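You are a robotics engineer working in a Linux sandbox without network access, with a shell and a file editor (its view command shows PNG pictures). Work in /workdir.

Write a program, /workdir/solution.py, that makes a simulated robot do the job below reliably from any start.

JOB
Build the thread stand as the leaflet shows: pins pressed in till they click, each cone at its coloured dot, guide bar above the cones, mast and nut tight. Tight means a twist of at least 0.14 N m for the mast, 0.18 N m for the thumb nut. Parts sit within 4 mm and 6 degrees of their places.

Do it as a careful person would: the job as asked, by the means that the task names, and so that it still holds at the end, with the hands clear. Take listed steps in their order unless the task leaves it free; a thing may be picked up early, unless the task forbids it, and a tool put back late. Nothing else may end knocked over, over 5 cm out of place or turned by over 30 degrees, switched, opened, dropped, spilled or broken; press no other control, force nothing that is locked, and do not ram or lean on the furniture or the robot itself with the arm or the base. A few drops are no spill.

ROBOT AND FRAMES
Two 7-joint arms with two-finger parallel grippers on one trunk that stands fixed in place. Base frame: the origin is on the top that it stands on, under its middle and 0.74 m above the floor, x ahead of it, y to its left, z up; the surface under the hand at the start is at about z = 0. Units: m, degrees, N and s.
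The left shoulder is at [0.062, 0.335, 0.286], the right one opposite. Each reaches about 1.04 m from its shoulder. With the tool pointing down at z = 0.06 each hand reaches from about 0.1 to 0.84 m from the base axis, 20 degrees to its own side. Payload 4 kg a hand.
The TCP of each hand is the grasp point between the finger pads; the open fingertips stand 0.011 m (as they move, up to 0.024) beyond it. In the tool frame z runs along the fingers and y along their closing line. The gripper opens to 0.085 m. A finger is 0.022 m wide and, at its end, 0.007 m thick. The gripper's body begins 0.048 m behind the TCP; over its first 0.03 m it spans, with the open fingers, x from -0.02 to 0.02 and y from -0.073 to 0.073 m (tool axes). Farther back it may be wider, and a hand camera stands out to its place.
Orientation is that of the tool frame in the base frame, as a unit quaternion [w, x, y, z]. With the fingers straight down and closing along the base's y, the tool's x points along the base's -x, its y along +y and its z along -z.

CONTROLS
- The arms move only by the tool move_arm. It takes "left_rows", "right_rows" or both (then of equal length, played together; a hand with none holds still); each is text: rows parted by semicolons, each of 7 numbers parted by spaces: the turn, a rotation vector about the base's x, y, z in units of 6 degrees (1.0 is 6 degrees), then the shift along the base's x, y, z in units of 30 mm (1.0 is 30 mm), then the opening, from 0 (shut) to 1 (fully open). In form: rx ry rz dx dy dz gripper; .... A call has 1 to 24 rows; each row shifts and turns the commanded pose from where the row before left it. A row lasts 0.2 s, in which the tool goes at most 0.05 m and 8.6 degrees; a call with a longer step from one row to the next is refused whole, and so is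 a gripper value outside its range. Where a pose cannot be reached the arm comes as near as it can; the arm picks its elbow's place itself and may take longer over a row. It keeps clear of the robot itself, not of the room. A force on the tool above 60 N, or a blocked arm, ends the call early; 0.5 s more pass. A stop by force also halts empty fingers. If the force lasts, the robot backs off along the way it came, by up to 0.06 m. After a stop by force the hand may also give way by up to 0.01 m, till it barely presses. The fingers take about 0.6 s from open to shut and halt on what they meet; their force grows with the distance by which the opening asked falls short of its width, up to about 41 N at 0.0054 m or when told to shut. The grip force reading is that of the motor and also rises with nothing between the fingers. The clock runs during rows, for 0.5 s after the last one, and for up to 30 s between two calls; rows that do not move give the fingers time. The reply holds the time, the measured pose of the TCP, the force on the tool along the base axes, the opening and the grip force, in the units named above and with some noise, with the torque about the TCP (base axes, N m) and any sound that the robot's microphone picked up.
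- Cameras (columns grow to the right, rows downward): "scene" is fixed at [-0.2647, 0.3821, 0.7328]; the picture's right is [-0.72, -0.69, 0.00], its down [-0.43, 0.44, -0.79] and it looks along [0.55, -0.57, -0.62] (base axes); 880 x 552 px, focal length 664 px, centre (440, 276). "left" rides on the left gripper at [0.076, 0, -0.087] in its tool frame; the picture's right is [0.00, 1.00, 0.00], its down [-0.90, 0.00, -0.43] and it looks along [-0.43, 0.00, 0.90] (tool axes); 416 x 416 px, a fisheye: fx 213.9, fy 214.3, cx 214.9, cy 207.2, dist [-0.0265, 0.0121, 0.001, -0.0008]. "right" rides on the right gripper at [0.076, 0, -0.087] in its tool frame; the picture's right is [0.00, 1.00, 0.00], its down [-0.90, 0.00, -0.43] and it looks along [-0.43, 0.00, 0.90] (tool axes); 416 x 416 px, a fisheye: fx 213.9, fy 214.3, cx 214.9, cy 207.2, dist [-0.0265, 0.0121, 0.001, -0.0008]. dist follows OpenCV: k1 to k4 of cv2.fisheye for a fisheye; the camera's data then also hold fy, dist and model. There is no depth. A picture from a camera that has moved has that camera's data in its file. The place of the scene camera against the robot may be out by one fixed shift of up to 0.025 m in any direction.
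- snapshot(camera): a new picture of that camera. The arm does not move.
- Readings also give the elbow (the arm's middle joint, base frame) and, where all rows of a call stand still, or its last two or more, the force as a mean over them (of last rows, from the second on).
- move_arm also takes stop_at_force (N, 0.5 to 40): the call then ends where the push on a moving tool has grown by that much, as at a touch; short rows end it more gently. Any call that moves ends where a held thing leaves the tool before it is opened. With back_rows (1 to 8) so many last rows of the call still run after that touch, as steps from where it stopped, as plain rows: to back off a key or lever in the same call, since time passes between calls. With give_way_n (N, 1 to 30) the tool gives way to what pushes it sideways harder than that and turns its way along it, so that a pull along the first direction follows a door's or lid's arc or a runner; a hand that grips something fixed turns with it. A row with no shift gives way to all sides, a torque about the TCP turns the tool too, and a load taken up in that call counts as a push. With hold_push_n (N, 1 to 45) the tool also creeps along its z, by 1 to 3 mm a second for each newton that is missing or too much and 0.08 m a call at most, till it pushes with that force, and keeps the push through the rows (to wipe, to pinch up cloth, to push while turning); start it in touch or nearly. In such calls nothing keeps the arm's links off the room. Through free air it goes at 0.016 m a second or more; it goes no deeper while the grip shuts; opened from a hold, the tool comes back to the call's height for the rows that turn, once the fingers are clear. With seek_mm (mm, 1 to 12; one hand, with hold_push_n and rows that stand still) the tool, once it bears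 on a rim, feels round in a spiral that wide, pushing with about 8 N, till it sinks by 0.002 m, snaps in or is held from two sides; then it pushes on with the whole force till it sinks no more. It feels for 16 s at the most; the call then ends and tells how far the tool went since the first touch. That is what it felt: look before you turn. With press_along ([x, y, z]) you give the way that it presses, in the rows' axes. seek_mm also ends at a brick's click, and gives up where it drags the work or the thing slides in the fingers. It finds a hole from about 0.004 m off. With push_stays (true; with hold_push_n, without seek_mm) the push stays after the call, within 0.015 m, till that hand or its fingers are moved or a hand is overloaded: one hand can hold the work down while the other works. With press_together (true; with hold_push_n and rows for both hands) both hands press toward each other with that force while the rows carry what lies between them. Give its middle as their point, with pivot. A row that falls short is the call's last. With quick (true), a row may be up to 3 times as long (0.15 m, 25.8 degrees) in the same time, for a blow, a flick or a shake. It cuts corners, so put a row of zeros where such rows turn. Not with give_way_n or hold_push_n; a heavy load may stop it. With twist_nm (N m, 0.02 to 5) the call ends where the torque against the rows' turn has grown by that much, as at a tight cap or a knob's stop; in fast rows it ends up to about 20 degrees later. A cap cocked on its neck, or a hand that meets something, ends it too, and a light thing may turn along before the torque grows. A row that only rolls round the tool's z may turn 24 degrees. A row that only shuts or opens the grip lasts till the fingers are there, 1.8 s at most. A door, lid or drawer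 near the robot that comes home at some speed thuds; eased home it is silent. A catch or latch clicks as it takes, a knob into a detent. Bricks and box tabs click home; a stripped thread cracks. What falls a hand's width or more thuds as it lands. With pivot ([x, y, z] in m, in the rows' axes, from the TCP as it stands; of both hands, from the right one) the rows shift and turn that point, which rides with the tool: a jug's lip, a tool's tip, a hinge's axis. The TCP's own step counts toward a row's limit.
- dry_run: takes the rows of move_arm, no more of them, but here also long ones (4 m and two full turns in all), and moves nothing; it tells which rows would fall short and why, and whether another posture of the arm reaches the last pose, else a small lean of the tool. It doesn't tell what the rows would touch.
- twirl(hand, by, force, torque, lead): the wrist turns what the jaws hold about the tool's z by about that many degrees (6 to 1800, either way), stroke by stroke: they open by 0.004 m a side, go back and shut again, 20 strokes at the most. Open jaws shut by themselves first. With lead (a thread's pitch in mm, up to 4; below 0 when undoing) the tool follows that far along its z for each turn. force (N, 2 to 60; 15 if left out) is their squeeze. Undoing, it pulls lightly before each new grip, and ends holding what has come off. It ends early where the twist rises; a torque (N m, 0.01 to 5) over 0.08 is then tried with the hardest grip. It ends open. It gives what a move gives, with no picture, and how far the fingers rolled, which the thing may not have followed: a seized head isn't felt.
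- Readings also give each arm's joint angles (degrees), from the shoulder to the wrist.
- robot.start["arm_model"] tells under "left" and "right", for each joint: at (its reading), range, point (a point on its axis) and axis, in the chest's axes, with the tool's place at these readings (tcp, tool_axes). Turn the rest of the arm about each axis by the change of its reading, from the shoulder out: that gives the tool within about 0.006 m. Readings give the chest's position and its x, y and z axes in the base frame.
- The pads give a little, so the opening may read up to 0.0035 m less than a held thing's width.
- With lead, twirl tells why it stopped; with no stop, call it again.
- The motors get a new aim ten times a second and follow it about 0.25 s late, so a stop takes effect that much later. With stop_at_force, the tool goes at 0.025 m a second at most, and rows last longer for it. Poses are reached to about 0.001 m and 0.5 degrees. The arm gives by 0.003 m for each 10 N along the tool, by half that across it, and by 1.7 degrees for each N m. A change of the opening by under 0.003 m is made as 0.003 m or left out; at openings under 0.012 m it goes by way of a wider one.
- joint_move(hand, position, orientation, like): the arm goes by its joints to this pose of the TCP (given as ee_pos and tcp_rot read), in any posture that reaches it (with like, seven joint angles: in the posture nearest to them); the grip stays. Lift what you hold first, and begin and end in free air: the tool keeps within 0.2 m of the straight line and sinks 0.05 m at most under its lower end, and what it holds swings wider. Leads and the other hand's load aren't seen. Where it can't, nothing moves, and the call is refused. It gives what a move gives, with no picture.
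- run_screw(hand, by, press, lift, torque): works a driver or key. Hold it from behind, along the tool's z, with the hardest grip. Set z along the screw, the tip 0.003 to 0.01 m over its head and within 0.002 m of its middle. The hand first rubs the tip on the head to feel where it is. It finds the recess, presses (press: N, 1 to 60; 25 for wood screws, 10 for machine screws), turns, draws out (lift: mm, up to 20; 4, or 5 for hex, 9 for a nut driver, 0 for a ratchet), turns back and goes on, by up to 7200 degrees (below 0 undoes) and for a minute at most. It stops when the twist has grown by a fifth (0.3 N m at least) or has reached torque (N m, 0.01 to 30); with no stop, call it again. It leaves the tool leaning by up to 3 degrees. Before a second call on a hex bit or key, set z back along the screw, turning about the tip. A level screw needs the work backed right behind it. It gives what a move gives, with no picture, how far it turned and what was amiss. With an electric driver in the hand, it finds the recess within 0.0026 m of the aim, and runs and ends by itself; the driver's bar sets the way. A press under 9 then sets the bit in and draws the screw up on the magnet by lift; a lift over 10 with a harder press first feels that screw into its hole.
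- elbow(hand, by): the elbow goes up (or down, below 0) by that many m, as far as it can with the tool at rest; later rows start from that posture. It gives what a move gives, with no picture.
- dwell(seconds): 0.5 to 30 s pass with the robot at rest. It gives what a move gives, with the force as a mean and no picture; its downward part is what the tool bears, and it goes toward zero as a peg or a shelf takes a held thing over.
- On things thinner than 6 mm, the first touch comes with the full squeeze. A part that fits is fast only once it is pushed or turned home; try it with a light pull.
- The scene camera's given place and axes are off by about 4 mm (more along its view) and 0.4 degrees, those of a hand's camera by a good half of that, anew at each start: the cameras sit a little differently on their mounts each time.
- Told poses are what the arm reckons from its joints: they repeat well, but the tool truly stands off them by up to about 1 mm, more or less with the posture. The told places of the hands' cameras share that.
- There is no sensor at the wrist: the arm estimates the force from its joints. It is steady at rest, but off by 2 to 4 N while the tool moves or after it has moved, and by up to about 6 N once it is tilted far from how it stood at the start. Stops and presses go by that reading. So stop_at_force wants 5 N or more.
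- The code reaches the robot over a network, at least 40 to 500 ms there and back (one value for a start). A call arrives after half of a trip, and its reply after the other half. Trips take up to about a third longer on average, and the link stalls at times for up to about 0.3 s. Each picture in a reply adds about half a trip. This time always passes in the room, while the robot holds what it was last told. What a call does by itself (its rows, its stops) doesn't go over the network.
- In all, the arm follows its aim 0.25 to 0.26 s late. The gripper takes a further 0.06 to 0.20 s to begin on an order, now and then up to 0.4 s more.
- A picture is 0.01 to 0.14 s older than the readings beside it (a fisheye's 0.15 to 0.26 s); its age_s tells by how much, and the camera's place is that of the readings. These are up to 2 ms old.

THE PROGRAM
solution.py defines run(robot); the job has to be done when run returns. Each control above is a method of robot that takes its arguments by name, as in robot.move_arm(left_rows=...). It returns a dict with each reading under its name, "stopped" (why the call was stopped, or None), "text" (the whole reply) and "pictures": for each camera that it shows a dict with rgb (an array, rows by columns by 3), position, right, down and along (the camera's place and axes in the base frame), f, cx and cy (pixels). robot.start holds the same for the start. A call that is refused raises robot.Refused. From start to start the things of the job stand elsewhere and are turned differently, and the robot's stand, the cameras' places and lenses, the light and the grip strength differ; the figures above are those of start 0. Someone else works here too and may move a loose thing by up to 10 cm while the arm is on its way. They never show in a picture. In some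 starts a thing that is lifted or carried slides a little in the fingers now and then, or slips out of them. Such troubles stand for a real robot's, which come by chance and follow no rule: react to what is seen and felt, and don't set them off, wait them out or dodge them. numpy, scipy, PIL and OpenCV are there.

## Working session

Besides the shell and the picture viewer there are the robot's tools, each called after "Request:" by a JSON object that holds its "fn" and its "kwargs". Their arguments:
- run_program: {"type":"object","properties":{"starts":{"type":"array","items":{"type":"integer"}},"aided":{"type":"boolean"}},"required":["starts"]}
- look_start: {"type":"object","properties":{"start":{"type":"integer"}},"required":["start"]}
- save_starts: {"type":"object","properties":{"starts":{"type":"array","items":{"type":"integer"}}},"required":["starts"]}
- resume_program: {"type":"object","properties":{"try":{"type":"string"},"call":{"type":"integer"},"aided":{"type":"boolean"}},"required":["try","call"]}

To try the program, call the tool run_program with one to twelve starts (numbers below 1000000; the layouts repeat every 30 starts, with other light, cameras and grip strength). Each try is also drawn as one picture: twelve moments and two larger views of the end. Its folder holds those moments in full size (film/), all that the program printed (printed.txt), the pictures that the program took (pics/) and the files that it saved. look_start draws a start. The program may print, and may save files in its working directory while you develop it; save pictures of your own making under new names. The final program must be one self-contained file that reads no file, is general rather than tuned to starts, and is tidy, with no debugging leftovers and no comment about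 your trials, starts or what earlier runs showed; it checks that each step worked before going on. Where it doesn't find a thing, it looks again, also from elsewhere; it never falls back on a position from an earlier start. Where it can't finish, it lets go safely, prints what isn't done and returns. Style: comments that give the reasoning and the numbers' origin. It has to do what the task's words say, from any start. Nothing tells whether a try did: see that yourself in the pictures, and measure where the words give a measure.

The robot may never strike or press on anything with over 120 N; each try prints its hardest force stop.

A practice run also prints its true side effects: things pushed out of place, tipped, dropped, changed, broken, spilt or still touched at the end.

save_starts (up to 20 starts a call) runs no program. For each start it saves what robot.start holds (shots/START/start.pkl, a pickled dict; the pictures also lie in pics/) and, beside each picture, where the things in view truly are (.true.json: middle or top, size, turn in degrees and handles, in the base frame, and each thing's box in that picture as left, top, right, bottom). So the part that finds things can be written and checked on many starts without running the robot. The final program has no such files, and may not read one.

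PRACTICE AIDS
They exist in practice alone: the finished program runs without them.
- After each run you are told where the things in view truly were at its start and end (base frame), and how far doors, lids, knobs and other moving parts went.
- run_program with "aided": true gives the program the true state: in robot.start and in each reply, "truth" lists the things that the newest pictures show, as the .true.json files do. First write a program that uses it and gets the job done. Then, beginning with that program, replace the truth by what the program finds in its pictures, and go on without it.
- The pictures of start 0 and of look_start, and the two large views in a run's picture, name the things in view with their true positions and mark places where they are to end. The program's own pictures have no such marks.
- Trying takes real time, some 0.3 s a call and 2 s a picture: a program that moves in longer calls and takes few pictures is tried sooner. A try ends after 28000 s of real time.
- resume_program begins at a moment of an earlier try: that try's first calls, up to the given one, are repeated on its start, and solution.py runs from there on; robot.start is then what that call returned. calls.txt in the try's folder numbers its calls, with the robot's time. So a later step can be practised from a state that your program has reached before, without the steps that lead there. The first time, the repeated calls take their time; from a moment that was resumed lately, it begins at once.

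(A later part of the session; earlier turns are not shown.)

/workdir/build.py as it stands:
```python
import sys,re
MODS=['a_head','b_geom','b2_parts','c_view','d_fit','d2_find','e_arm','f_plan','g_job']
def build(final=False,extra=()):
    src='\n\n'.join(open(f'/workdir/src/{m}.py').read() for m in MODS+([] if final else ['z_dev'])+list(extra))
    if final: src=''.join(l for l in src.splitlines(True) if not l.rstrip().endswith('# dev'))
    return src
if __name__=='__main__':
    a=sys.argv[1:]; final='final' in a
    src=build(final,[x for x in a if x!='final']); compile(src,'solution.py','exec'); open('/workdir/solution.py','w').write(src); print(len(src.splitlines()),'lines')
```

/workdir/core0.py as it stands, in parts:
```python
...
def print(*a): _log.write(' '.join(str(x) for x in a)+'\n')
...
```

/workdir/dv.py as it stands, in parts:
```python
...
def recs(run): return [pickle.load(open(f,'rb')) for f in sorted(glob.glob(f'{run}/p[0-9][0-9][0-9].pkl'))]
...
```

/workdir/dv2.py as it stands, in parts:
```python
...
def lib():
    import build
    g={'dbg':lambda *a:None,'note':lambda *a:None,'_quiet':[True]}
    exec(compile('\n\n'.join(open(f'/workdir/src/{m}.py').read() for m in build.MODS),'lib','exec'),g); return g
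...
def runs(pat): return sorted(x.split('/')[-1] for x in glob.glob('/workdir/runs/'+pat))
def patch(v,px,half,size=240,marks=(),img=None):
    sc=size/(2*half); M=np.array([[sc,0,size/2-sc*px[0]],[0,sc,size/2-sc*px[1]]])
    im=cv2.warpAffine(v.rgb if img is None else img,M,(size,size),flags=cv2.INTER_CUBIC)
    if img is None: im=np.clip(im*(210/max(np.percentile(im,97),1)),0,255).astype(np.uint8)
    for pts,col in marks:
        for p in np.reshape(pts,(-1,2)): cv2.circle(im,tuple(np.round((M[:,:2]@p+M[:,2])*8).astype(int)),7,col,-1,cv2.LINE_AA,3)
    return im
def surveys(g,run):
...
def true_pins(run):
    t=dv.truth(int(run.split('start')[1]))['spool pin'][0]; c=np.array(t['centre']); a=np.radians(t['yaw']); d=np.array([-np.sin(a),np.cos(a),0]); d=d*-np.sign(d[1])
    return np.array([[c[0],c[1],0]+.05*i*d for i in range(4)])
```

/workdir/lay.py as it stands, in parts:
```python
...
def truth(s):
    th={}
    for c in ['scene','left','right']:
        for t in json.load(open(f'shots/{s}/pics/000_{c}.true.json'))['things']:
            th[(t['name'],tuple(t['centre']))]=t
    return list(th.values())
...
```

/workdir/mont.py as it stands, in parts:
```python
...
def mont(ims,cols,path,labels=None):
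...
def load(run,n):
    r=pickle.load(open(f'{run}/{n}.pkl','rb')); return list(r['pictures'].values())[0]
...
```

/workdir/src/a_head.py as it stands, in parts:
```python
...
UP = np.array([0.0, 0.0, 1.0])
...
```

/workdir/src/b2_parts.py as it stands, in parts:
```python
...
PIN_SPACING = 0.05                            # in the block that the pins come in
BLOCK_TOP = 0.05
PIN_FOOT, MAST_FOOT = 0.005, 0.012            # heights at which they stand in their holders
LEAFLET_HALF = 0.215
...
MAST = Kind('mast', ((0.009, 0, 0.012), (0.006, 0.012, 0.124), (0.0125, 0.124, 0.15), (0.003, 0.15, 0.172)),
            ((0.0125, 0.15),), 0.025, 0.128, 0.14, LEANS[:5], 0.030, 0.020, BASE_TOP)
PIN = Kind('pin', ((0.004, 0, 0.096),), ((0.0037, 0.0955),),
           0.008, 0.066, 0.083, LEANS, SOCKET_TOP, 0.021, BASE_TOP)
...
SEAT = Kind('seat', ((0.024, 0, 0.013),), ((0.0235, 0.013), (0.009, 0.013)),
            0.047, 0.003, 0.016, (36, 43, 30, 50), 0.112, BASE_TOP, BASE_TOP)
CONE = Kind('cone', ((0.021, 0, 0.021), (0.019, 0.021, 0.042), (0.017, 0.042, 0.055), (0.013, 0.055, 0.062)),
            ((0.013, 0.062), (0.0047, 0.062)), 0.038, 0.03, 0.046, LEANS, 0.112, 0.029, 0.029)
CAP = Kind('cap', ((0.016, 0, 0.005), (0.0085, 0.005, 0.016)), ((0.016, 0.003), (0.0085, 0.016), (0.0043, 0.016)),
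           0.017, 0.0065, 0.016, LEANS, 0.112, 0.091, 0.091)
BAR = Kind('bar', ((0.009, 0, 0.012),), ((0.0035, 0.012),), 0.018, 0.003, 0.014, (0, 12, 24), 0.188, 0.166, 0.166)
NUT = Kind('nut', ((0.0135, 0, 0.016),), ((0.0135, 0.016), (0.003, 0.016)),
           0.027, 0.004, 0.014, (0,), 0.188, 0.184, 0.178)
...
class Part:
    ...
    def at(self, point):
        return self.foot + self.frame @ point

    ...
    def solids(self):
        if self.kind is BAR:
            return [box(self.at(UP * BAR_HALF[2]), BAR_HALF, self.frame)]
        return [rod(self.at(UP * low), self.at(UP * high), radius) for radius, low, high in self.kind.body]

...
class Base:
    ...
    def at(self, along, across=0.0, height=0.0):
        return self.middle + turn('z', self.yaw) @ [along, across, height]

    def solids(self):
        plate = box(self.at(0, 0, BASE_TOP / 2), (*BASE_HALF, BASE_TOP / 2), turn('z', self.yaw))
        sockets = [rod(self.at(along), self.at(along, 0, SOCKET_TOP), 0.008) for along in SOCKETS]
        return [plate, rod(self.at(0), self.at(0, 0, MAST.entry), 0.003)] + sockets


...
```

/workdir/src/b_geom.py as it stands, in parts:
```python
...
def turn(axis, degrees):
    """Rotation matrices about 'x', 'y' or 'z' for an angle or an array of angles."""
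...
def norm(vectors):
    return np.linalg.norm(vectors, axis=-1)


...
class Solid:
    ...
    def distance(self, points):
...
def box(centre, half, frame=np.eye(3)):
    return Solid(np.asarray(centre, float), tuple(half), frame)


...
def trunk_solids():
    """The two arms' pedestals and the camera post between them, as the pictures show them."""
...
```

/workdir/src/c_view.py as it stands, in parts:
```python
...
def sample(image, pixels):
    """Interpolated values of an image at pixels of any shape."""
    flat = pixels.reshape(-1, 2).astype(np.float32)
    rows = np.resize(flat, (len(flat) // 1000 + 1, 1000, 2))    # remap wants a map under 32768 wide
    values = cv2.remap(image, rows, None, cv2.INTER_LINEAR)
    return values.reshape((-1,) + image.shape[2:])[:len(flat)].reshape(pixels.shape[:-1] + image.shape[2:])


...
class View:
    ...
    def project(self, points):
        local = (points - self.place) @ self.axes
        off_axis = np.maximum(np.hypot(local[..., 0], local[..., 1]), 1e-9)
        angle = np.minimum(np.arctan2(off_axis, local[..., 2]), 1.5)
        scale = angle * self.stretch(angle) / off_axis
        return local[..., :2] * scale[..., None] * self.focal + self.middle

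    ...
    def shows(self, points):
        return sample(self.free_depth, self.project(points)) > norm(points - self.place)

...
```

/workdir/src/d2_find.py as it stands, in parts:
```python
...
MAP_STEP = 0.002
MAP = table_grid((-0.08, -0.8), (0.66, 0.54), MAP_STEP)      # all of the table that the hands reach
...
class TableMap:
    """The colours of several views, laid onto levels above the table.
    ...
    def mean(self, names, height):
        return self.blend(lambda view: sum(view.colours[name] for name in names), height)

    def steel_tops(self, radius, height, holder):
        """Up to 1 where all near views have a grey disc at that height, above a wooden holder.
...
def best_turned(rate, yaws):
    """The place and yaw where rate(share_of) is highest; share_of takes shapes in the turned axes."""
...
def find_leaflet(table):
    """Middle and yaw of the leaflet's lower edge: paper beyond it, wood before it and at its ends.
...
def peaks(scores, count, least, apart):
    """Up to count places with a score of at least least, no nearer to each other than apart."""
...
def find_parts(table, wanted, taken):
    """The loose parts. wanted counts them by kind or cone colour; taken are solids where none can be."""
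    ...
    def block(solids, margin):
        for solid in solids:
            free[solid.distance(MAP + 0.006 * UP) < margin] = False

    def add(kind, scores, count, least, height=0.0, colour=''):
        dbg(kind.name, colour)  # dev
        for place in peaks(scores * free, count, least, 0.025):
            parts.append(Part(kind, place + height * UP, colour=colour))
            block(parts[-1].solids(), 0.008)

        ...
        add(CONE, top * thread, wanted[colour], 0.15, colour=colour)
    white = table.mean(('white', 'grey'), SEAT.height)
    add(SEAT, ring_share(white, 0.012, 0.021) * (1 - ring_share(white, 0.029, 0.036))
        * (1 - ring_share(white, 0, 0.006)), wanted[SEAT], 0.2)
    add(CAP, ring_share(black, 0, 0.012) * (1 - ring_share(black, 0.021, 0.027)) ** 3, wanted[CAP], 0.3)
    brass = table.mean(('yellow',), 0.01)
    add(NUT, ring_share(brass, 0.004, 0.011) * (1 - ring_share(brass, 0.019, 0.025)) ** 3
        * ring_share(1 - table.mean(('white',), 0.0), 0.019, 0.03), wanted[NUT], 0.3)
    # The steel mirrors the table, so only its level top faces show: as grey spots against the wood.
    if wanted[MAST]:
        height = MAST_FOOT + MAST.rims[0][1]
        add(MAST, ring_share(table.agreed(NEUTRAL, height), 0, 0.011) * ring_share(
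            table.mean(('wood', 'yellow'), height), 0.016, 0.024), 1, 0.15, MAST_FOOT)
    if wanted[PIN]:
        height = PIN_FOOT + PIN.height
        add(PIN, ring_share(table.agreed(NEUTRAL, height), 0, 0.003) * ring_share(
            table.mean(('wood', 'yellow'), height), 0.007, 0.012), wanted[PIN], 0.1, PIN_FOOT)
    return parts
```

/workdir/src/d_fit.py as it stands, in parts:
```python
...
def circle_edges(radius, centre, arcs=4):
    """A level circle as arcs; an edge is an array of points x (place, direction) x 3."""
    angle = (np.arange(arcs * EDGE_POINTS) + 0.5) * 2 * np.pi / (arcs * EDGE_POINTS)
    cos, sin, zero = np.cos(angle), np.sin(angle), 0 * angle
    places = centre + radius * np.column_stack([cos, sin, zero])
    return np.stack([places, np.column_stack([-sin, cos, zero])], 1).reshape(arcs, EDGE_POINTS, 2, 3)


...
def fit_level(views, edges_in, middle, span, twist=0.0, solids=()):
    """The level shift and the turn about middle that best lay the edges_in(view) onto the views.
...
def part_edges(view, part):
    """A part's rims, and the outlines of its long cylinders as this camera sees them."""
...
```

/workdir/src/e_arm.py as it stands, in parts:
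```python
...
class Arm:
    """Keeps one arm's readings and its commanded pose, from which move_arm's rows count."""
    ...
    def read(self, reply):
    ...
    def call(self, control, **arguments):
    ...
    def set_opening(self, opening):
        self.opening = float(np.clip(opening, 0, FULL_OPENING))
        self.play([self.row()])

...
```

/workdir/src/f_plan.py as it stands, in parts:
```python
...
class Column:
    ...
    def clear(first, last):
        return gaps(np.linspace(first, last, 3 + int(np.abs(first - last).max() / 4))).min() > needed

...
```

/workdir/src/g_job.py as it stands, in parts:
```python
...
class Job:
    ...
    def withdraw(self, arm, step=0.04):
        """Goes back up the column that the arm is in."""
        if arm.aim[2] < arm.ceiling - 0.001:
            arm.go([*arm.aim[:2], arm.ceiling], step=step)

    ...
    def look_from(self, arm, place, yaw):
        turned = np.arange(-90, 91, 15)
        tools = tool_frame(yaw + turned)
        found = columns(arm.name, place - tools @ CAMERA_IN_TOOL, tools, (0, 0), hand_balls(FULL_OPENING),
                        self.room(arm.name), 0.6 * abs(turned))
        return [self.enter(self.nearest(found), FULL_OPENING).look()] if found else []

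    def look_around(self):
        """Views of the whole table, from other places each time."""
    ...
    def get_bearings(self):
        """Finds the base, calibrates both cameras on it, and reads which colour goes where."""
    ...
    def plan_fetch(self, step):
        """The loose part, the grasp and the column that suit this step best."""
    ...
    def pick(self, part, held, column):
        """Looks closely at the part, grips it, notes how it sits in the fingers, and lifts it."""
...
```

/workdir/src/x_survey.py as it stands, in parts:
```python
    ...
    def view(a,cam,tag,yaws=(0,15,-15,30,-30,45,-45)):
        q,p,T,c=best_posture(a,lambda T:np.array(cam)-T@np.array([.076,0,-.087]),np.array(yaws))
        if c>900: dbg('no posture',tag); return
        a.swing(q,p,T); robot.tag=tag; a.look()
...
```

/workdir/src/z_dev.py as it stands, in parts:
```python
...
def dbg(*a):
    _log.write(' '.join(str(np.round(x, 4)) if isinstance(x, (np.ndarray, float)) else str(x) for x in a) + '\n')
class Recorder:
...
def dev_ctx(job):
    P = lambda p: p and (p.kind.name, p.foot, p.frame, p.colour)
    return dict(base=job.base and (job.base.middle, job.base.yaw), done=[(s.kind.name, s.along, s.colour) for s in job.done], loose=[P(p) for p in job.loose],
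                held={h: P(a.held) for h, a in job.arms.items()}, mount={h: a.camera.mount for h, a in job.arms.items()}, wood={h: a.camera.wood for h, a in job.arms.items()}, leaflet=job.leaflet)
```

```bash
cd /workdir && cat /tmp/t4.py; cat crop.py ov.py mont.py; python3 st.py '017_*' -s | tail -60
```

```text
import sys; sys.path.insert(0,'/workdir')
from dv2 import *
g=lib(); globals().update({k:v for k,v in g.items() if not k.startswith('__')})
for run in runs('017_*')+['016_start22']:
    for si,S in enumerate(surveys(g,run)):
        if S[0].done or si: continue
        table=TableMap(S); leaf=find_leaflet(table)
        edge,frame=leaf[0],turn('z',leaf[1])
        taken=trunk_solids()+S[0].base.solids()+[box(edge+frame@[.1,0,0],(.1,LEAFLET_HALF,.1),frame)]
        free=np.all([s.distance(MAP+.006*UP)>.008 for s in taken],0)
        mast=np.array(dv.truth(int(run.split('start')[1]))['mast'][0]['centre'])*[1,1,0]; line=f'{run[9:]:3s}'
        sc=table.steel_tops(.004,.101,.05); T=true_pins(run)
        near=[norm(MAP-t)<.004 for t in T]; other=free&~np.any([norm(MAP-t)<.02 for t in T],0)
        line+=' %s %3.0f ||'%([round(sc[m].max()*100) for m in near],sc[other].max()*100)
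        sc=table.steel_tops(.0125,.162,.012)*free
        for p in peaks(sc,5,.2,.025):
            part=Part(MAST,p+MAST_FOOT*UP); vs=sorted([v for v in S if v.shows(part.at(UP*.1)[None])[0]],key=lambda v:norm(v.place-part.at(UP*.1)))[:4]
            sh,_,s=fit_level(vs,lambda v:part_edges(v,part),part.at(UP*.15),.004,0,part.solids())
            line+=' %s%.0f/%.0f'%('*' if norm(p-mast)<.008 else '',sc[norm(MAP-p)<.001].max()*100,s*100)
        print(line)
import sys,numpy as np,cv2
from mont import mont
from dv import rec
# crop.py RUN x0 y0 x1 y1 scale cols k...
run='runs/'+sys.argv[1]; x0,y0,x1,y1=map(int,sys.argv[2:6]); sc=float(sys.argv[6]); cols=int(sys.argv[7]); ks=list(map(int,sys.argv[8:]))
rs=[rec(run,k) for k in ks]
mont([cv2.resize(r['pic']['rgb'][y0:y1,x0:x1],None,fx=sc,fy=sc,interpolation=cv2.INTER_CUBIC) for r in rs],cols,'v/a.png',[f"{k} {r['tag']}" for k,r in zip(ks,rs)])
import sys,pickle,glob,numpy as np,cv2,re
from mont import mont
from dv import rec
# ov.py size cols TAGREGEX RUN... : crops round the first fit of each picture with that tag; raw and overlay
half,cols,pat=int(sys.argv[1]),int(sys.argv[2]),sys.argv[3]; ims=[];lab=[]
which=0
if ':' in pat: pat,which=pat.split(':'); which=int(which)
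for run in sys.argv[4:]:
    run='runs/'+run; N=pickle.load(open(run+'/notes.pkl','rb')); by={}
    for n in N: by.setdefault(n['k'],[]).append(n)
    for k,ns in by.items():
        r=rec(run,k)
        if not re.search(pat,r['tag']) or len(ns)<=which: continue
        n=ns[which]; 
        if not len(n['px']): continue
        c=(n['px'].max(0)+n['px'].min(0))/2; sc=300/(2*half)
        M=np.array([[sc,0,150-sc*c[0]],[0,sc,150-sc*c[1]]])
        im=cv2.warpAffine(r['pic']['rgb'],M,(300,300),flags=cv2.INTER_CUBIC)
        im=np.clip(im*(200/np.percentile(im,95)),0,255).astype(np.uint8)
        for p in n['px']: cv2.circle(im,tuple(np.round((M[:,:2]@p+M[:,2])*8).astype(int)),6,(0,255,0),-1,cv2.LINE_AA,3)
        ims.append(im); lab.append(f"{run[10:]} p{k} {r['tag']} {n['score']:.2f}")
mont(ims[:cols*4],cols,'v/a.png',lab)
import sys,pickle,numpy as np,cv2
def mont(ims,cols,path,labels=None):
    h=max(i.shape[0] for i in ims);w=max(i.shape[1] for i in ims)
    rows=(len(ims)+cols-1)//cols
    M=np.zeros((rows*h,cols*w,3),np.uint8)
    for k,i in enumerate(ims):
        if i.ndim==2: i=np.dstack([i]*3)
        M[(k//cols)*h:(k//cols)*h+i.shape[0],(k%cols)*w:(k%cols)*w+i.shape[1]]=i
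        if labels: cv2.putText(M,str(labels[k]),((k%cols)*w+4,(k//cols)*h+16),0,.5,(0,255,0),1)
    cv2.imwrite(path,M[...,::-1])
def load(run,n):
    r=pickle.load(open(f'{run}/{n}.pkl','rb')); return list(r['pictures'].values())[0]
if __name__=='__main__':
    run,sc,cols=sys.argv[1],float(sys.argv[2]),int(sys.argv[3])
    ims=[cv2.resize(load(run,n)['rgb'],None,fx=sc,fy=sc,interpolation=cv2.INTER_CUBIC) for n in sys.argv[4:]]
    mont(ims,cols,'v/a.png',sys.argv[4:])
base high mast     n= 10 [0.31 0.34 0.4  0.43 0.43]
base high nut      n=  9 [0.32 0.32 0.37 0.39 0.41]
base high pin      n= 40 [0.34 0.36 0.4  0.45 0.56]
base high seat     n= 41 [0.29 0.34 0.39 0.45 0.49]
base over bar      n= 11 [0.19 0.22 0.24 0.33 0.34]
base over cap      n= 40 [0.33 0.36 0.4  0.46 0.48]
base over cone     n= 40 [0.35 0.41 0.46 0.5  0.53]
base over mast     n= 10 [0.34 0.37 0.45 0.48 0.5 ]
base over nut      n=  9 [0.31 0.32 0.37 0.39 0.4 ]
base over pin      n= 40 [0.32 0.38 0.44 0.49 0.54]
base over seat     n= 41 [0.35 0.38 0.43 0.49 0.54]
base survey        n= 19 [0.33 0.34 0.38 0.42 0.46]
base twirl mast    n= 22 [0.36 0.4  0.44 0.47 0.47]
base twirl nut     n= 32 [0.31 0.33 0.36 0.4  0.41]
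done bar           n=  9 [0.37 0.39 0.42 0.46 0.47]
done cap           n= 40 [0.3  0.33 0.4  0.45 0.51]
done cone          n= 40 [0.39 0.48 0.56 0.62 0.69]
done mast          n= 10 [0.29 0.31 0.35 0.38 0.38]
done nut           n=  9 [0.36 0.38 0.41 0.53 0.77]
done off bar       n=  9 [0.58 0.74 0.97 1.95 2.14]
done off cap       n= 40 [0.13 0.45 1.13 1.67 2.73]
done off cone      n= 40 [0.   0.26 0.73 1.41 2.68]
done off mast      n= 10 [0.15 0.2  0.74 1.57 1.71]
done off nut       n=  9 [2.29 2.91 3.67 4.72 5.03]
done off pin       n= 40 [ 0.74  2.26  5.96  8.64 10.27]
done off seat      n= 40 [0.17 0.35 0.86 1.64 2.09]
done pin           n= 40 [0.17 0.19 0.24 0.34 0.43]
done seat          n= 40 [0.37 0.48 0.71 0.76 0.79]
hover bar          n= 13 [0.21 0.33 0.36 0.4  0.45]
hover cap          n= 42 [0.24 0.34 0.4  0.49 0.64]
hover cone         n= 41 [0.37 0.51 0.66 0.72 0.8 ]
hover mast         n= 13 [0.19 0.21 0.35 0.38 0.39]
hover nut          n=  9 [0.36 0.37 0.4  0.49 0.74]
hover off bar      n= 13 [ 0.25  0.5   1.21  2.42 11.5 ]
hover off cap      n= 42 [0.18 0.75 1.71 4.14 5.38]
hover off cone     n= 41 [0.   0.44 1.01 1.94 3.21]
hover off mast     n= 13 [0.73 0.95 1.87 7.27 9.74]
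hover off nut      n=  9 [0.36 0.7  0.93 1.38 1.4 ]
hover off pin      n= 40 [0.17 0.61 1.01 1.74 2.56]
hover off seat     n= 44 [0.08 0.51 0.93 1.52 7.96]
hover pin          n= 40 [0.25 0.34 0.38 0.44 0.53]
hover seat         n= 44 [0.09 0.54 0.65 0.77 0.83]
press force        n=209 [ 0.1   2.86  8.4  11.42 13.9 ]
refused            n=  2 [1. 1. 1. 1. 1.]
rolled mast        n= 10 [1400.  1400.  1404.  1441.1 1442. ]
rolled nut         n=  9 [2124.  2132.8 2171.  2226.4 2408. ]
touches bar        n= 11 [ 1.  1.  2. 19. 19.]
touches cap        n= 40 [1. 1. 1. 1. 3.]
touches cone       n= 40 [1. 1. 1. 1. 1.]
touches mast       n= 10 [1.  1.  1.  1.2 3. ]
touches nut        n=  9 [1. 1. 1. 1. 1.]
touches pin        n= 40 [1. 1. 1. 4. 5.]
touches seat       n= 41 [ 1.  1.  1.  6. 19.]
width bar          n= 12 [17.9 17.9 18.  18.1 18.1]
width cap          n= 41 [15.9 16.8 17.5 18.  18.1]
width cone         n= 40 [35.5 35.9 36.6 37.2 37.7]
width mast         n= 11 [ 0.  23.9 24.8 24.9 25. ]
width nut          n=  9 [25.8  25.96 27.1  27.7  28.1 ]
width pin          n= 40 [7.4 7.5 8.  8.2 8.2]
width seat         n= 42 [45.5  46.   47.45 48.1  48.1 ]
```

View /workdir/start0/pics/000_scene.png

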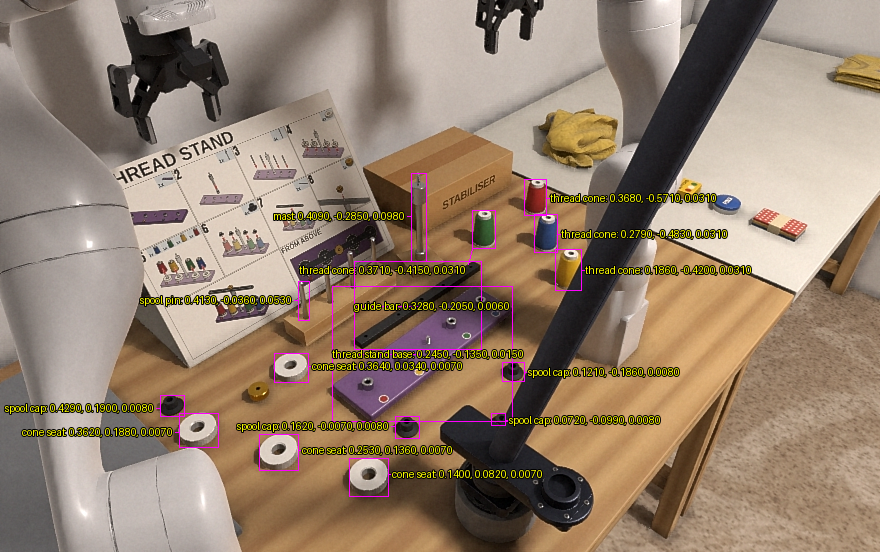

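```bash
cd /workdir && sed -i 's/            sh,_,s=fit_level/            if not vs: continue\n            sh,_,s=fit_level/' /tmp/t4.py && sed -i "s/runs('017_\*')+\['016_start22'\]/runs('017_*')+runs('016_*')/" /tmp/t4.py && time python3 /tmp/t4.py; ls runs/013_start4 runs/012_start1 | head -8
```

```text
0   [54, 66, 67, 48]  19 || *94/34 79/25 77/11 68/19 61/21
1   [66, 74, 70, 77]  24 || *81/37 65/25 50/28 49/19
13  [66, 69, 71, 68]  26 || *94/38 58/22 57/19 55/19
15  [38, 38, 39, 60]  34 || *89/39 68/25 64/30 63/26 62/24
2   [68, 74, 68, 61]  69 || *97/38 72/15 70/18 62/28 56/17
22  [70, 63, 71, 76]  46 || 87/23 81/27 78/18 76/22 75/34
23  [69, 67, 77, 64]  28 || *94/40 69/12 64/19 62/21 55/20
28  [55, 66, 73, 59]  50 || *93/37 81/12 76/21 66/25 62/22
3   [61, 72, 73, 76]  32 || *92/38 64/24 55/21 54/9 54/21
4   [56, 56, 60, 63]  37 || *87/30 80/20 63/25 61/19 61/13
5   [58, 61, 76, 55]  40 || *93/36 80/24 80/20 64/23
8   [70, 84, 84, 74]  25 || *93/40 78/23 74/11 61/24 61/20
0   [56, 72, 65, 63]  16 || *93/35 79/25 68/20 62/21 58/11
1   [74, 76, 71, 78]  25 || *81/36 65/25 50/28 49/19
22  [40, 60, 51, 65]  60 || 81/23 81/27 *75/27 74/17 73/22
4   [56, 60, 49, 49]  38 || *86/30 79/21 63/25 63/20 61/24
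runs/012_start1:
calls.txt
film.png
log.txt
p000.pkl
p001.pkl
p002.pkl
p003.pkl
real	0m58.696s
user	0m58.155s
sys	0m1.684s
```

```bash
cd /workdir && cat > /tmp/t9.py <<'E'
import sys; sys.path.insert(0,'/workdir')
from dv2 import *
g=lib(); globals().update({k:v for k,v in g.items() if not k.startswith('__')})
ims=[];lab=[]
for run in ['017_start22','016_start22']:
    S=surveys(g,run)[0]
    mast=np.array(dv.truth(22)['mast'][0]['centre'])*[1,1,0]; print(mast)
    part=Part(MAST,mast+MAST_FOOT*UP)
    for v in S:
        if v.shows(part.at(UP*.15)[None])[0]:
            px=v.project(part.at(UP*.11)); ims.append(patch(v,px,45,240,[(v.project(part.at(UP*.15)),(0,255,0))])); lab.append(f'{run[:3]} {v.hand} {norm(v.place-part.at(UP*.15)):.2f}')
mont(ims,6,'v/a.png',lab)
E
python3 /tmp/t9.py
```

```text
[ 0.445 -0.238  0.   ]
[ 0.445 -0.238  0.   ]
```

View /workdir/v/a.png

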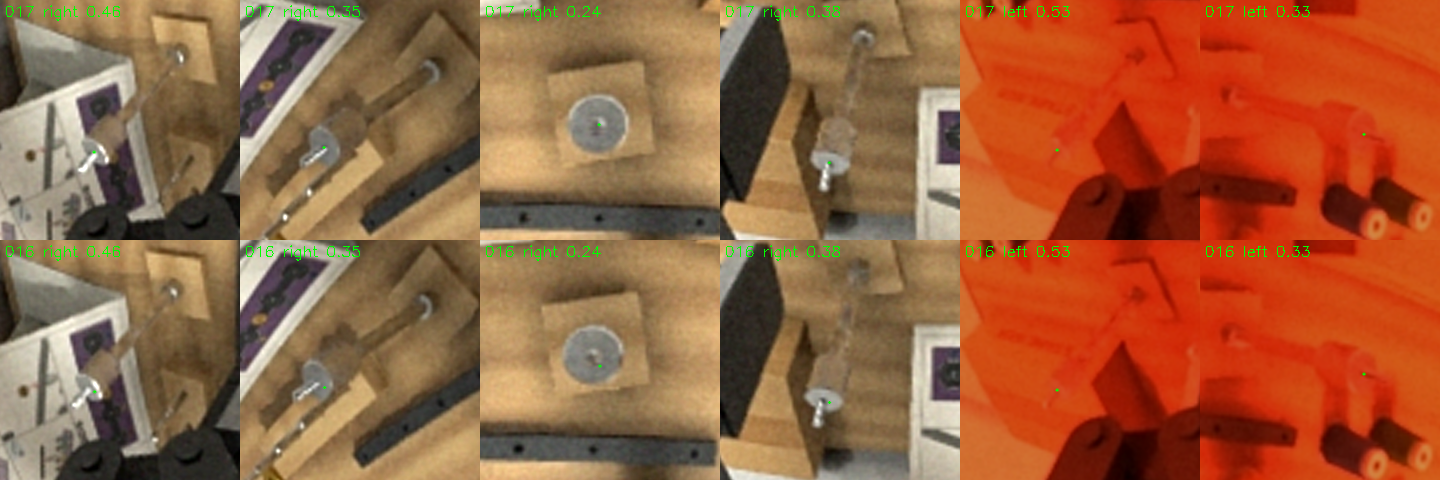

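```bash
cd /workdir && cat > /tmp/t4.py <<'E'
import sys; sys.path.insert(0,'/workdir')
from dv2 import *
g=lib(); globals().update({k:v for k,v in g.items() if not k.startswith('__')})
def ringv(v,img,top,r): return sample(img,v.project(top+circle_edges(r,0,2)[:,:,0].reshape(-1,3)))
for run in runs('017_*')+runs('016_*'):
    for si,S in enumerate(surveys(g,run)):
        if S[0].done or si: continue
        table=TableMap(S); leaf=find_leaflet(table)
        edge,frame=leaf[0],turn('z',leaf[1])
        taken=trunk_solids()+S[0].base.solids()+[box(edge+frame@[.1,0,0],(.1,LEAFLET_HALF,.1),frame)]
        free=np.all([s.distance(MAP+.006*UP)>.008 for s in taken],0)
        mast=np.array(dv.truth(int(run.split('start')[1]))['mast'][0]['centre'])*[1,1,0]; line=f'{run[9:]:3s}'
        sc=table.steel_tops(.0125,.162,.012)*free; out=[]
        for p in peaks(sc,14,.2,.025):
            part=Part(MAST,p+MAST_FOOT*UP); top=part.at(UP*.15)
            vs=sorted([v for v in S if v.shows(top[None])[0]],key=lambda v:norm(v.place-top)*(1.5 if v.camera.poor else 1))[:4]
            if not vs: continue
            sh,_,s=fit_level(vs,lambda v:part_edges(v,part),top,.004,0,part.solids())
            t=[np.mean(ringv(v,v.tint,top+sh,.008)) for v in vs]
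            agree=np.mean(np.clip(np.array(t)/.1,0,1))*min(1,len(vs)/3)
            out.append((s*agree*sc[norm(MAP-p)<.001].max(),'*' if norm(p-mast)<.008 else '',sc[norm(MAP-p)<.001].max(),s,agree,p))
        out.sort(key=lambda o:-o[0])
        print(line,' '.join('%s%.0f(%.0f/%.0f/%.0f @%.2f,%.2f)'%(o[1],o[0]*100,o[2]*100,o[3]*100,o[4]*100,*o[5][:2]) for o in out[:3]))
E
time python3 /tmp/t4.py
```

```text
0   *32(94/34/100 @0.41,-0.28) 20(79/25/100 @0.41,0.11) 13(56/32/75 @0.41,0.02)
1   *30(81/37/100 @0.45,-0.27) 9(65/25/53 @0.19,-0.25) 7(50/28/52 @0.17,-0.09)
13  *35(94/38/100 @0.41,-0.29) 12(55/23/96 @0.40,0.21) 12(71/49/33 @-0.03,0.19)
15  *35(89/39/100 @0.41,-0.39) 13(68/25/75 @0.14,-0.10) 10(63/26/62 @0.11,-0.14)
2   *36(97/38/100 @0.45,-0.16) 10(62/27/61 @0.12,0.19) 10(70/18/78 @0.46,0.29)
22  26(75/34/100 @0.45,-0.23) 20(81/25/100 @0.17,-0.09) 16(87/23/81 @0.22,-0.10)
23  *38(94/40/100 @0.44,-0.31) 13(50/30/85 @0.51,0.08) 8(55/20/78 @0.26,-0.52)
28  *34(93/37/100 @0.42,-0.20) 13(81/49/33 @-0.03,0.18) 11(56/24/80 @0.44,0.21)
3   *33(92/36/100 @0.44,-0.35) 12(51/25/97 @0.22,-0.57) 10(40/27/97 @0.05,-0.27)
4   *26(87/30/100 @0.47,-0.04) 14(80/20/85 @0.45,0.29) 11(63/26/68 @0.30,0.35)
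5   *32(93/35/100 @0.45,-0.35) 16(80/24/82 @0.23,0.11) 12(80/21/75 @0.28,0.13)
8   *37(93/40/100 @0.40,-0.33) 12(74/48/33 @-0.03,0.17) 9(61/25/60 @0.38,0.02)
0   *32(93/35/100 @0.41,-0.28) 20(79/25/100 @0.41,0.11) 14(56/32/75 @0.41,0.02)
1   *29(81/36/100 @0.45,-0.27) 9(65/25/53 @0.19,-0.25) 7(50/28/51 @0.17,-0.09)
22  *22(75/29/100 @0.45,-0.24) 19(81/27/85 @0.17,-0.09) 13(81/24/68 @0.22,-0.10)
4   *26(86/30/100 @0.47,-0.04) 14(79/21/85 @0.45,0.29) 11(61/24/75 @0.26,0.39)
real	0m55.617s
user	0m55.633s
sys	0m0.859s
```

```bash
cd /workdir && cat > /tmp/t9.py <<'E'
import sys; sys.path.insert(0,'/workdir')
from dv2 import *
w=lambda a:(a+90)%180-90
for run in runs('017_*'):
    R=dv.recs('runs/'+run); line=''
    for r in R:
        if r['tag'] in('over bar','free bar','done bar','over nut','done nut','twirl nut','tight nut') and r['truth']:
            T={t['name']:t for t in r['truth']}
            if 'guide bar' in T and 'thread stand base' in T: line+=' %s %.1f'%(r['tag'][:2]+r['tag'][-3],w(T['guide bar']['yaw']-T['thread stand base']['yaw']))
    print(run,line)
R=dv.recs('runs/017_start5')
seen=set()
for k,r in enumerate(R):
    for t in r['truth'] or []:
        if set(t)-{'name','centre','size','yaw','box','camera'} and (t['name'],tuple(sorted(t))) not in seen:
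            seen.add((t['name'],tuple(sorted(t)))); print(k,r['tag'],t)
print([t for t in R[-1]['truth'] if t['name']=='spool cap'])
E
python3 /tmp/t9.py; python3 lg.py 017_start23 | tail -8 | cut -c1-1500
```

```text
017_start0  ovb 0.0 frb 0.0 dob 0.0 ovn 0.0 don 0.0 twn 0.0 twn 0.0 twn 0.0 twn 0.0 tin 1.0
017_start1  ovb 1.0 frb 1.0 dob 1.0 ovn 1.0 don 1.0 twn 1.0 twn 1.0 twn 1.0 tin 2.0
017_start13  ovb 0.0 ovb 0.0 frb 0.0 dob 0.0 ovn 0.0 don 0.0 twn 0.0 twn 0.0 twn 0.0 twn 0.0 tin 2.0
017_start15 
017_start2  ovb 0.0 frb 0.0 dob 0.0 ovn 0.0 don 0.0 twn 0.0 twn 0.0 twn 0.0 twn 0.0 tin 3.0
017_start22 
017_start23 
017_start28  ovb 0.0 ovb 0.0 frb 0.0 dob 0.0 ovn 0.0 don 0.0 twn 0.0 twn 1.0 twn 1.0 twn 0.0 tin -1.0
017_start3  ovb 0.0 frb 0.0 dob 0.0 ovn 0.0 don 0.0 twn 0.0 twn 0.0 twn 0.0 tin 2.0
017_start4  ovb 0.0 frb 0.0 dob 0.0 ovn 0.0 don 0.0 twn 0.0 twn 0.0 twn 0.0 twn 0.0 tin -1.0
017_start5  ovb 0.0 frb 0.0 dob 0.0 ovn 0.0 don 0.0 twn 0.0 twn 0.0 twn 0.0 tin -1.0
017_start8  ovb 1.0 frb 1.0 dob 1.0 ovn 1.0 don 1.0 twn 1.0 twn 1.0 twn 1.0 tin 3.0
0 survey {'name': 'thread stand base', 'centre': [0.291, -0.18, 0.015], 'size': [0.31, 0.085, 0.03], 'yaw': -98.0, 'tilt': 0, 'foot_top_z': [0.0, 0.03]}
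0 survey {'name': 'cone seat', 'centre': [0.095, 0.194, 0.007], 'size': [0.048, 0.046, 0.013], 'yaw': 110.0, 'tilt': 0, 'foot_top_z': [0.0, 0.013]}
0 survey {'name': 'thread cone', 'centre': [0.373, -0.597, 0.031], 'size': [0.042, 0.04, 0.062], 'yaw': -125.0, 'tilt': 0, 'foot_top_z': [0.0, 0.062]}
0 survey {'name': 'spool cap', 'centre': [0.477, 0.118, 0.008], 'size': [0.032, 0.032, 0.016], 'yaw': 49.0, 'tilt': 0, 'foot_top_z': [0.0, 0.016]}
0 survey {'name': 'guide bar', 'centre': [0.383, -0.259, 0.006], 'size': [0.276, 0.018, 0.012], 'yaw': -91.0, 'tilt': 0, 'foot_top_z': [0.0, 0.012]}
0 survey {'name': 'mast', 'centre': [0.447, -0.354, 0.098], 'size': [0.025, 0.025, 0.172], 'yaw': 176.0, 'tilt': 0, 'foot_top_z': [0.012, 0.184]}
0 survey {'name': 'spool pin', 'centre': [0.446, -0.097, 0.053], 'size': [0.008, 0.008, 0.096], 'yaw': -177.0, 'tilt': 0, 'foot_top_z': [0.005, 0.101]}
187 high bar {'name': 'thumb nut', 'centre': [0.49, -0.012, 0.008], 'size': [0.028, 0.028, 0.016], 'yaw': 180.0, 'tilt': 0, 'foot_top_z': [0.0, 0.016]}
[{'name': 'spool cap', 'centre': [0.284, -0.232, 0.099], 'size': [0.032, 0.032, 0.016], 'yaw': 42.0, 'tilt': 0, 'foot_top_z': [0.091, 0.107]}, {'name': 'spool cap', 'centre': [0.359, -0.589, 0.011], 'size': [0.032, 0.032, 0.016], 'yaw': 136.0, 'tilt': 117, 'foot_top_z': [-0.011, 0.033]}, {'name': 'spool cap', 'centre': [0.308, -0.059, 0.099], 'size': [0.032, 0.032, 0.016], 'yaw': 11.0, 'tilt': 0, 'foot_top_z': [0.091, 0.107]}, {'name': 'spool cap', 'centre': [0.298, -0.129, 0.099], 'size': [0.032, 0.032, 0.016], 'yaw': -29.0, 'tilt': 0, 'foot_top_z': [0.091, 0.107]}]
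#545 ===== green cone at socket 3 | plan 34.89 right 2.68 [0.44 -0.44 0.] | hover cone 0.66 [0.70 -0.31] 0.0 | width cone 36.4 | base fit 0.44 [-0.97 0.] -0.18 | base fit 0.50 [0. 0.17] 0.10 | touch cone [-0.60 0.30 28.80] [-0.7 -2.1 0.9] False | done cone 0.50 [-0.59 0.30] 0.0
#580 ===== red cone at socket 1 | plan 15.18 right 3.62 [0.43 -0.55 0.] | hover cone 0.69 [0.60 -0.60] 0.0 | width cone 36.0 | base fit 0.45 [0.83 1.04] 0.32 | base fit 0.51 [0. 0.19] 0.17 | touch cone [0.44 0.07 34.80] [-0.9 -1.2 0.5] False | done cone 0.60 [1.14 0.28] 0.0
#617 ===== blue cone at socket 4 | plan 31.73 right 1.27 [0.31 -0.48 0.] | hover cone 0.72 [1.26 -0.74] 0.0 | width cone 37.1 | base fit 0.47 [0.20 -2.00] -0.31 | base fit 0.50 [0.18 0.18] -0.22 | touch cone [0.53 -0.04 29.00] [-1.1 -0.9 -0.4] False | done cone 0.57 [1.66 -0.55] 0.0
#651 ===== cap at socket 2 | plan 13.79 right 5.48 [0.28 0.05 0.] | hover cap 0.50 [-1.30 -0.08] 0.0 | width cap 17.3 | base fit 0.43 [-0.55 1.10] 0.06 | base fit 0.44 [0.16 0.16] 0.10 | touch cap [2.53e-01 7.09e-02 9.11e+01] [-1.1 -2.3 -0.1] False | done cap 0.44 [-0.37 -0.49] 0.0
#684 ===== cap at socket 3 | plan 26.86 left 5.79 [0.10 -0.12 0.] | hover cap 0.41 [-4.16 -1.92] 0.0 | width cap 17.7 | base fit 0.40 [0.19 -1.32] 0.17 | base fit 0.42 [0. -0.17] 0.0 | touch cap [3.93e-02 -6.06e-01 9.10e+01] [0.1 0.5 0.7] False | done cap 0.40 [-0.51 1.02] 0.0
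#720 ===== cap at socket 1 | plan 17.78 left 7.89 [0.54 0.14 0.] | hover cap 0.40 [3.61 0.32] 0.0 | width cap 18.0 | base fit 0.41 [0. 0.54] -0.16 | base fit 0.41 [0. 0.] 0.0 | touch cap [-0.52 -0.62 91.00] [-1.2 1.9 -0.3] False | done cap 0.42 [-0.26 1.15] 0.0
#756 ===== cap at socket 4 | plan 39.44 left 7.64 [0.15 -0.23 0.] | hover cap 0.37 [-2.02 -1.09] 0.0 | width cap 18.0 | base fit 0.36 [-0.62 0.21] 0.31 | base fit 0.36 [0.91 -0.55] -0.45 | touch cap [0.36 -0.52 90.98] [1.2 0.7 0.] False | done cap 0.37 [0.41 -0.68] 0.0
#789 ===== bar | plan 96.79 left 80.78 [0.38 -0.27 0.] | hover bar 0.21 [-7.68 8.56] -0.27 | TROUBLE the bar is no longer where it was | base 0.52 [0.31 -0.19 0.] 90.0 | base fit 0.37 [-0.88 0.88] 0.34 | bar 0.78 [0.37 -0.31 0.] 90.0 | TROUBLE no arm can take the bar to its place | base 0.51 [0.31 -0.19 0.] 90.0 | base fit 0.36 [0. 0.] -0.27 | bar 0.80 [0.37 -0.31 0.] 90.0 | TROUBLE no arm can take the bar to its place | base 0.53 [0.31 -0.19 0.] 90.0 | base fit 0.38 [0.22 -0.22] 0.47 | bar 0.80 [0.37 -0.31 0.] 90.0 | TROUBLE no arm can take the bar to its place | <run_path>.Trouble: the bar could not be fitted
```

```bash
cd /workdir && python3 - <<'E'
p='src/d2_find.py'; s=open(p).read()
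i=s.index("    # The steel mirrors the table, so only its level top faces show: as grey spots")
s=s[:i]+'''    if wanted[MAST]:
        parts += find_mast(table, free)
    if wanted[PIN]:
        parts += find_pin_row(table, free)
    return parts


def find_mast(table, free):
    """Many things make a grey disc in one view: the best spots are tried against the mast's outline."""
    tops = table.steel_tops(MAST.width / 2, MAST_FOOT + MAST.rims[0][1], MAST_FOOT) * free
    best = (0.15, [])
    for place in peaks(tops, 12, 0.2, 0.025):
        mast = Part(MAST, place + MAST_FOOT * UP)
        top = mast.at(UP * MAST.rims[0][1])
        views = sorted((view for view in table.views if view.shows(top[None])[0]),
                       key=lambda view: norm(view.place - top) * (1.5 if view.camera.poor else 1))[:4]
        if len(views) > 1:
            shift, _, outline = fit_level(views, lambda view: part_edges(view, mast), top, 0.008, 0, mast.solids())
            ring = circle_edges(0.008, top + shift)[:, :, 0]
            grey = np.mean([np.clip(sample(view.tint, view.project(ring)).mean() / 0.1, 0, 1) for view in views])
            score = outline * grey * tops[norm(MAP - place) < MAP_STEP / 2].max()
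            dbg('   mast', score, outline, grey, place)  # dev
            if score > best[0]:
                best = (score, [Part(MAST, mast.foot + shift)])
    return best[1]


def find_pin_row(table, free):
    """The four pins in their block."""
    tops = table.steel_tops(PIN.width / 2, PIN_FOOT + PIN.height, BLOCK_TOP) * free
    slots = (np.arange(4) - 1.5) * PIN_SPACING
    near = np.sqrt(cv2.dilate(tops, np.ones((3, 3), np.uint8)))
    score, middle, yaw = best_turned(lambda share_of: share_of(
        near, lambda u, v: np.hypot(abs(u[..., None] - slots).min(-1), v) < 0.0015, 0.08), np.arange(0, 180, 2.0))
    dbg('pin row', score, middle, yaw)  # dev
    places = [middle + slot * turn('z', yaw)[:, 0] for slot in slots] if score > 0.45 else []
    return [Part(PIN, place + PIN_FOOT * UP) for place in places]
'''
open(p,'w').write(s)
E
cat > /tmp/t4.py <<'E'
import sys; sys.path.insert(0,'/workdir')
from dv2 import *
g=lib(); globals().update({k:v for k,v in g.items() if not k.startswith('__')})
L=[]
g['dbg']=lambda *a:L.append(a)
for run in runs('017_*')+runs('016_start22'):
    S=surveys(g,run)[0]; L.clear()
    table=TableMap(S); leaf=find_leaflet(table)
    edge,frame=leaf[0],turn('z',leaf[1])
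    taken=trunk_solids()+S[0].base.solids()+[box(edge+frame@[.1,0,0],(.1,LEAFLET_HALF,.1),frame)]
    W=Counter({MAST:1,PIN:4,SEAT:4,CAP:4,BAR:1,NUT:1,'red':1,'blue':1,'green':1,'yellow':1})
    P=find_parts(table,W,taken)
    T=dv.truth(int(run.split('start')[1])); mast=np.array(T['mast'][0]['centre'])*[1,1,0]
    ms=sorted([a[1] for a in L if a[0]=='   mast'])[::-1][:2]
    print(run,len(P),'mast',np.round(ms,2),[round(norm((p.foot-mast)[:2])*1000,1) for p in P if p.kind is MAST],'pins',[round(float(a[1]),2) for a in L if a[0]=='pin row'],[round(norm(true_pins(run)-p.foot*[1,1,0]).min()*1000,1) for p in P if p.kind is PIN])
E
time python3 /tmp/t4.py
```

```text
017_start0 19 mast [0.32 0.22] [np.float64(0.4)] pins [0.78] [np.float64(1.1), np.float64(1.1), np.float64(1.1), np.float64(1.1)]
017_start1 19 mast [0.3  0.08] [np.float64(1.2)] pins [0.85] [np.float64(2.1), np.float64(2.1), np.float64(2.1), np.float64(2.1)]
017_start13 19 mast [0.35 0.12] [np.float64(0.8)] pins [0.83] [np.float64(1.8), np.float64(0.3), np.float64(1.8), np.float64(3.5)]
017_start15 19 mast [0.35 0.13] [np.float64(0.5)] pins [0.66] [np.float64(1.8), np.float64(1.9), np.float64(2.3), np.float64(2.9)]
017_start2 19 mast [0.36 0.11] [np.float64(0.1)] pins [0.82] [np.float64(1.2), np.float64(0.3), np.float64(0.6), np.float64(1.5)]
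017_start22 19 mast [0.27 0.2 ] [np.float64(0.4)] pins [0.83] [np.float64(1.4), np.float64(1.4), np.float64(1.4), np.float64(1.4)]
017_start23 19 mast [0.38 0.13] [np.float64(0.8)] pins [0.84] [np.float64(1.7), np.float64(1.2), np.float64(1.2), np.float64(1.7)]
017_start28 19 mast [0.34 0.19] [np.float64(1.1)] pins [0.8] [np.float64(2.0), np.float64(2.2), np.float64(2.7), np.float64(3.3)]
017_start3 19 mast [0.33 0.15] [np.float64(2.0)] pins [0.84] [np.float64(1.9), np.float64(1.9), np.float64(1.9), np.float64(1.9)]
017_start4 19 mast [0.27 0.13] [np.float64(1.2)] pins [0.77] [np.float64(2.6), np.float64(0.8), np.float64(0.9), np.float64(2.7)]
017_start5 19 mast [0.32 0.16] [np.float64(1.1)] pins [0.8] [np.float64(1.2), np.float64(0.4), np.float64(0.5), np.float64(1.4)]
017_start8 19 mast [0.38 0.09] [np.float64(0.9)] pins [0.89] [np.float64(1.4), np.float64(1.0), np.float64(1.3), np.float64(1.9)]
016_start22 19 mast [0.22 0.19] [np.float64(4.8)] pins [0.74] [np.float64(1.1), np.float64(2.4), np.float64(4.0), np.float64(5.7)]
real	1m37.952s
user	1m37.551s
sys	0m2.366s
```

```bash
cd /workdir && cat > src/x_drop.py <<'E'
def run(robot):
    robot = Recorder(robot); job = Job(robot); _ctx.append(lambda: dev_ctx(job))
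    rnd = np.random.default_rng(int(abs(robot.start['left_ee_pos'][0]) * 1e4))
    job.get_bearings()
    listed = np.array([t for t in robot.start['truth'] if t['name'] == 'spool pin'][0]['centre'])
    by = lambda k: [s for s in job.steps if s.kind is k]
    todo = by(MAST) + by(PIN)[:2] + by(CONE)[:2] + by(CAP)[:3] + by(SEAT)[:1] + by(NUT) + by(BAR)
    for n, step in enumerate(todo):
        dbg('=====', str(step))
        try:
            keep = job.loose
            if n == 1:
                first = min([p for p in keep if p.kind is PIN], key=lambda p: norm(p.foot - listed))
                hidden = [p for p in keep if p.kind is PIN and p is not first]
                for p in hidden: p.colour = 'x'
            part, held, column = job.plan_fetch(step)
            if n == 1:
                for p in hidden: p.colour = ''
            arm = job.arms[column.hand]
            arm.ceiling = 0
            column.top[2] -= rnd.uniform(0, 0.06) * (column.top[2] > part.foot[2] + 0.2)
            job.pick(part, held, column)
            dbg('drop from', arm.load.foot)
            arm.held = None
            arm.set_opening(step.kind.width + 0.014)
            arm.call('dwell', seconds=2)
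            robot.tag = 'fell ' + step.kind.name; arm.look()
        except Trouble as t:
            dbg('TROUBLE', t)
            for arm in job.arms.values():
                arm.held = None
                job.withdraw(arm)
    things = {}
    old = Arm.look
    def look(arm):
        v = old(arm)
        for t in robot.truth or []: things[(t['name'], tuple(np.round(t['centre'], 2)))] = t
        return v
    Arm.look = look
    job.look_around()
    todo = [t for t in things.values() if t['tilt'] > 10 and t['name'] in ('mast', 'spool pin', 'thread cone', 'spool cap', 'cone seat', 'thumb nut')]
    todo += [t for t in things.values() if t['tilt'] <= 10 and t['name'] == 'spool cap'][:1]
    for t in things.values(): dbg('thing', t['name'], t['centre'], t['yaw'], t['tilt'])
    for t in sorted(todo, key=lambda t: t['centre'][1]):
        c = np.array(t['centre']) * [1, 1, 0]
        if t['centre'][2] < -0.01: continue
        arm = job.arms['left' if c[1] > -0.05 else 'right']
        robot.tag = 'inspect %.3f %.3f %s' % (c[0], c[1], t['name'].split()[-1])
        for a in (0, 120, 240):
            for h in (0.19, 0.25, 0.31):
                try:
                    if job.look_from(arm, c + 0.09 * turn('z', a)[:, 0] + h * UP, a + 180): break
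                except Trouble as e: dbg('TROUBLE', e)
E
sed -i '/dev_pins(self, self.loose)/d; /self._old = self.loose/d' src/g_job.py && sed -i "/arm.robot.tag = 'top ' + kind.name/,+1d" src/g_job.py && python3 build.py x_drop
```

```text
1782 lines
```

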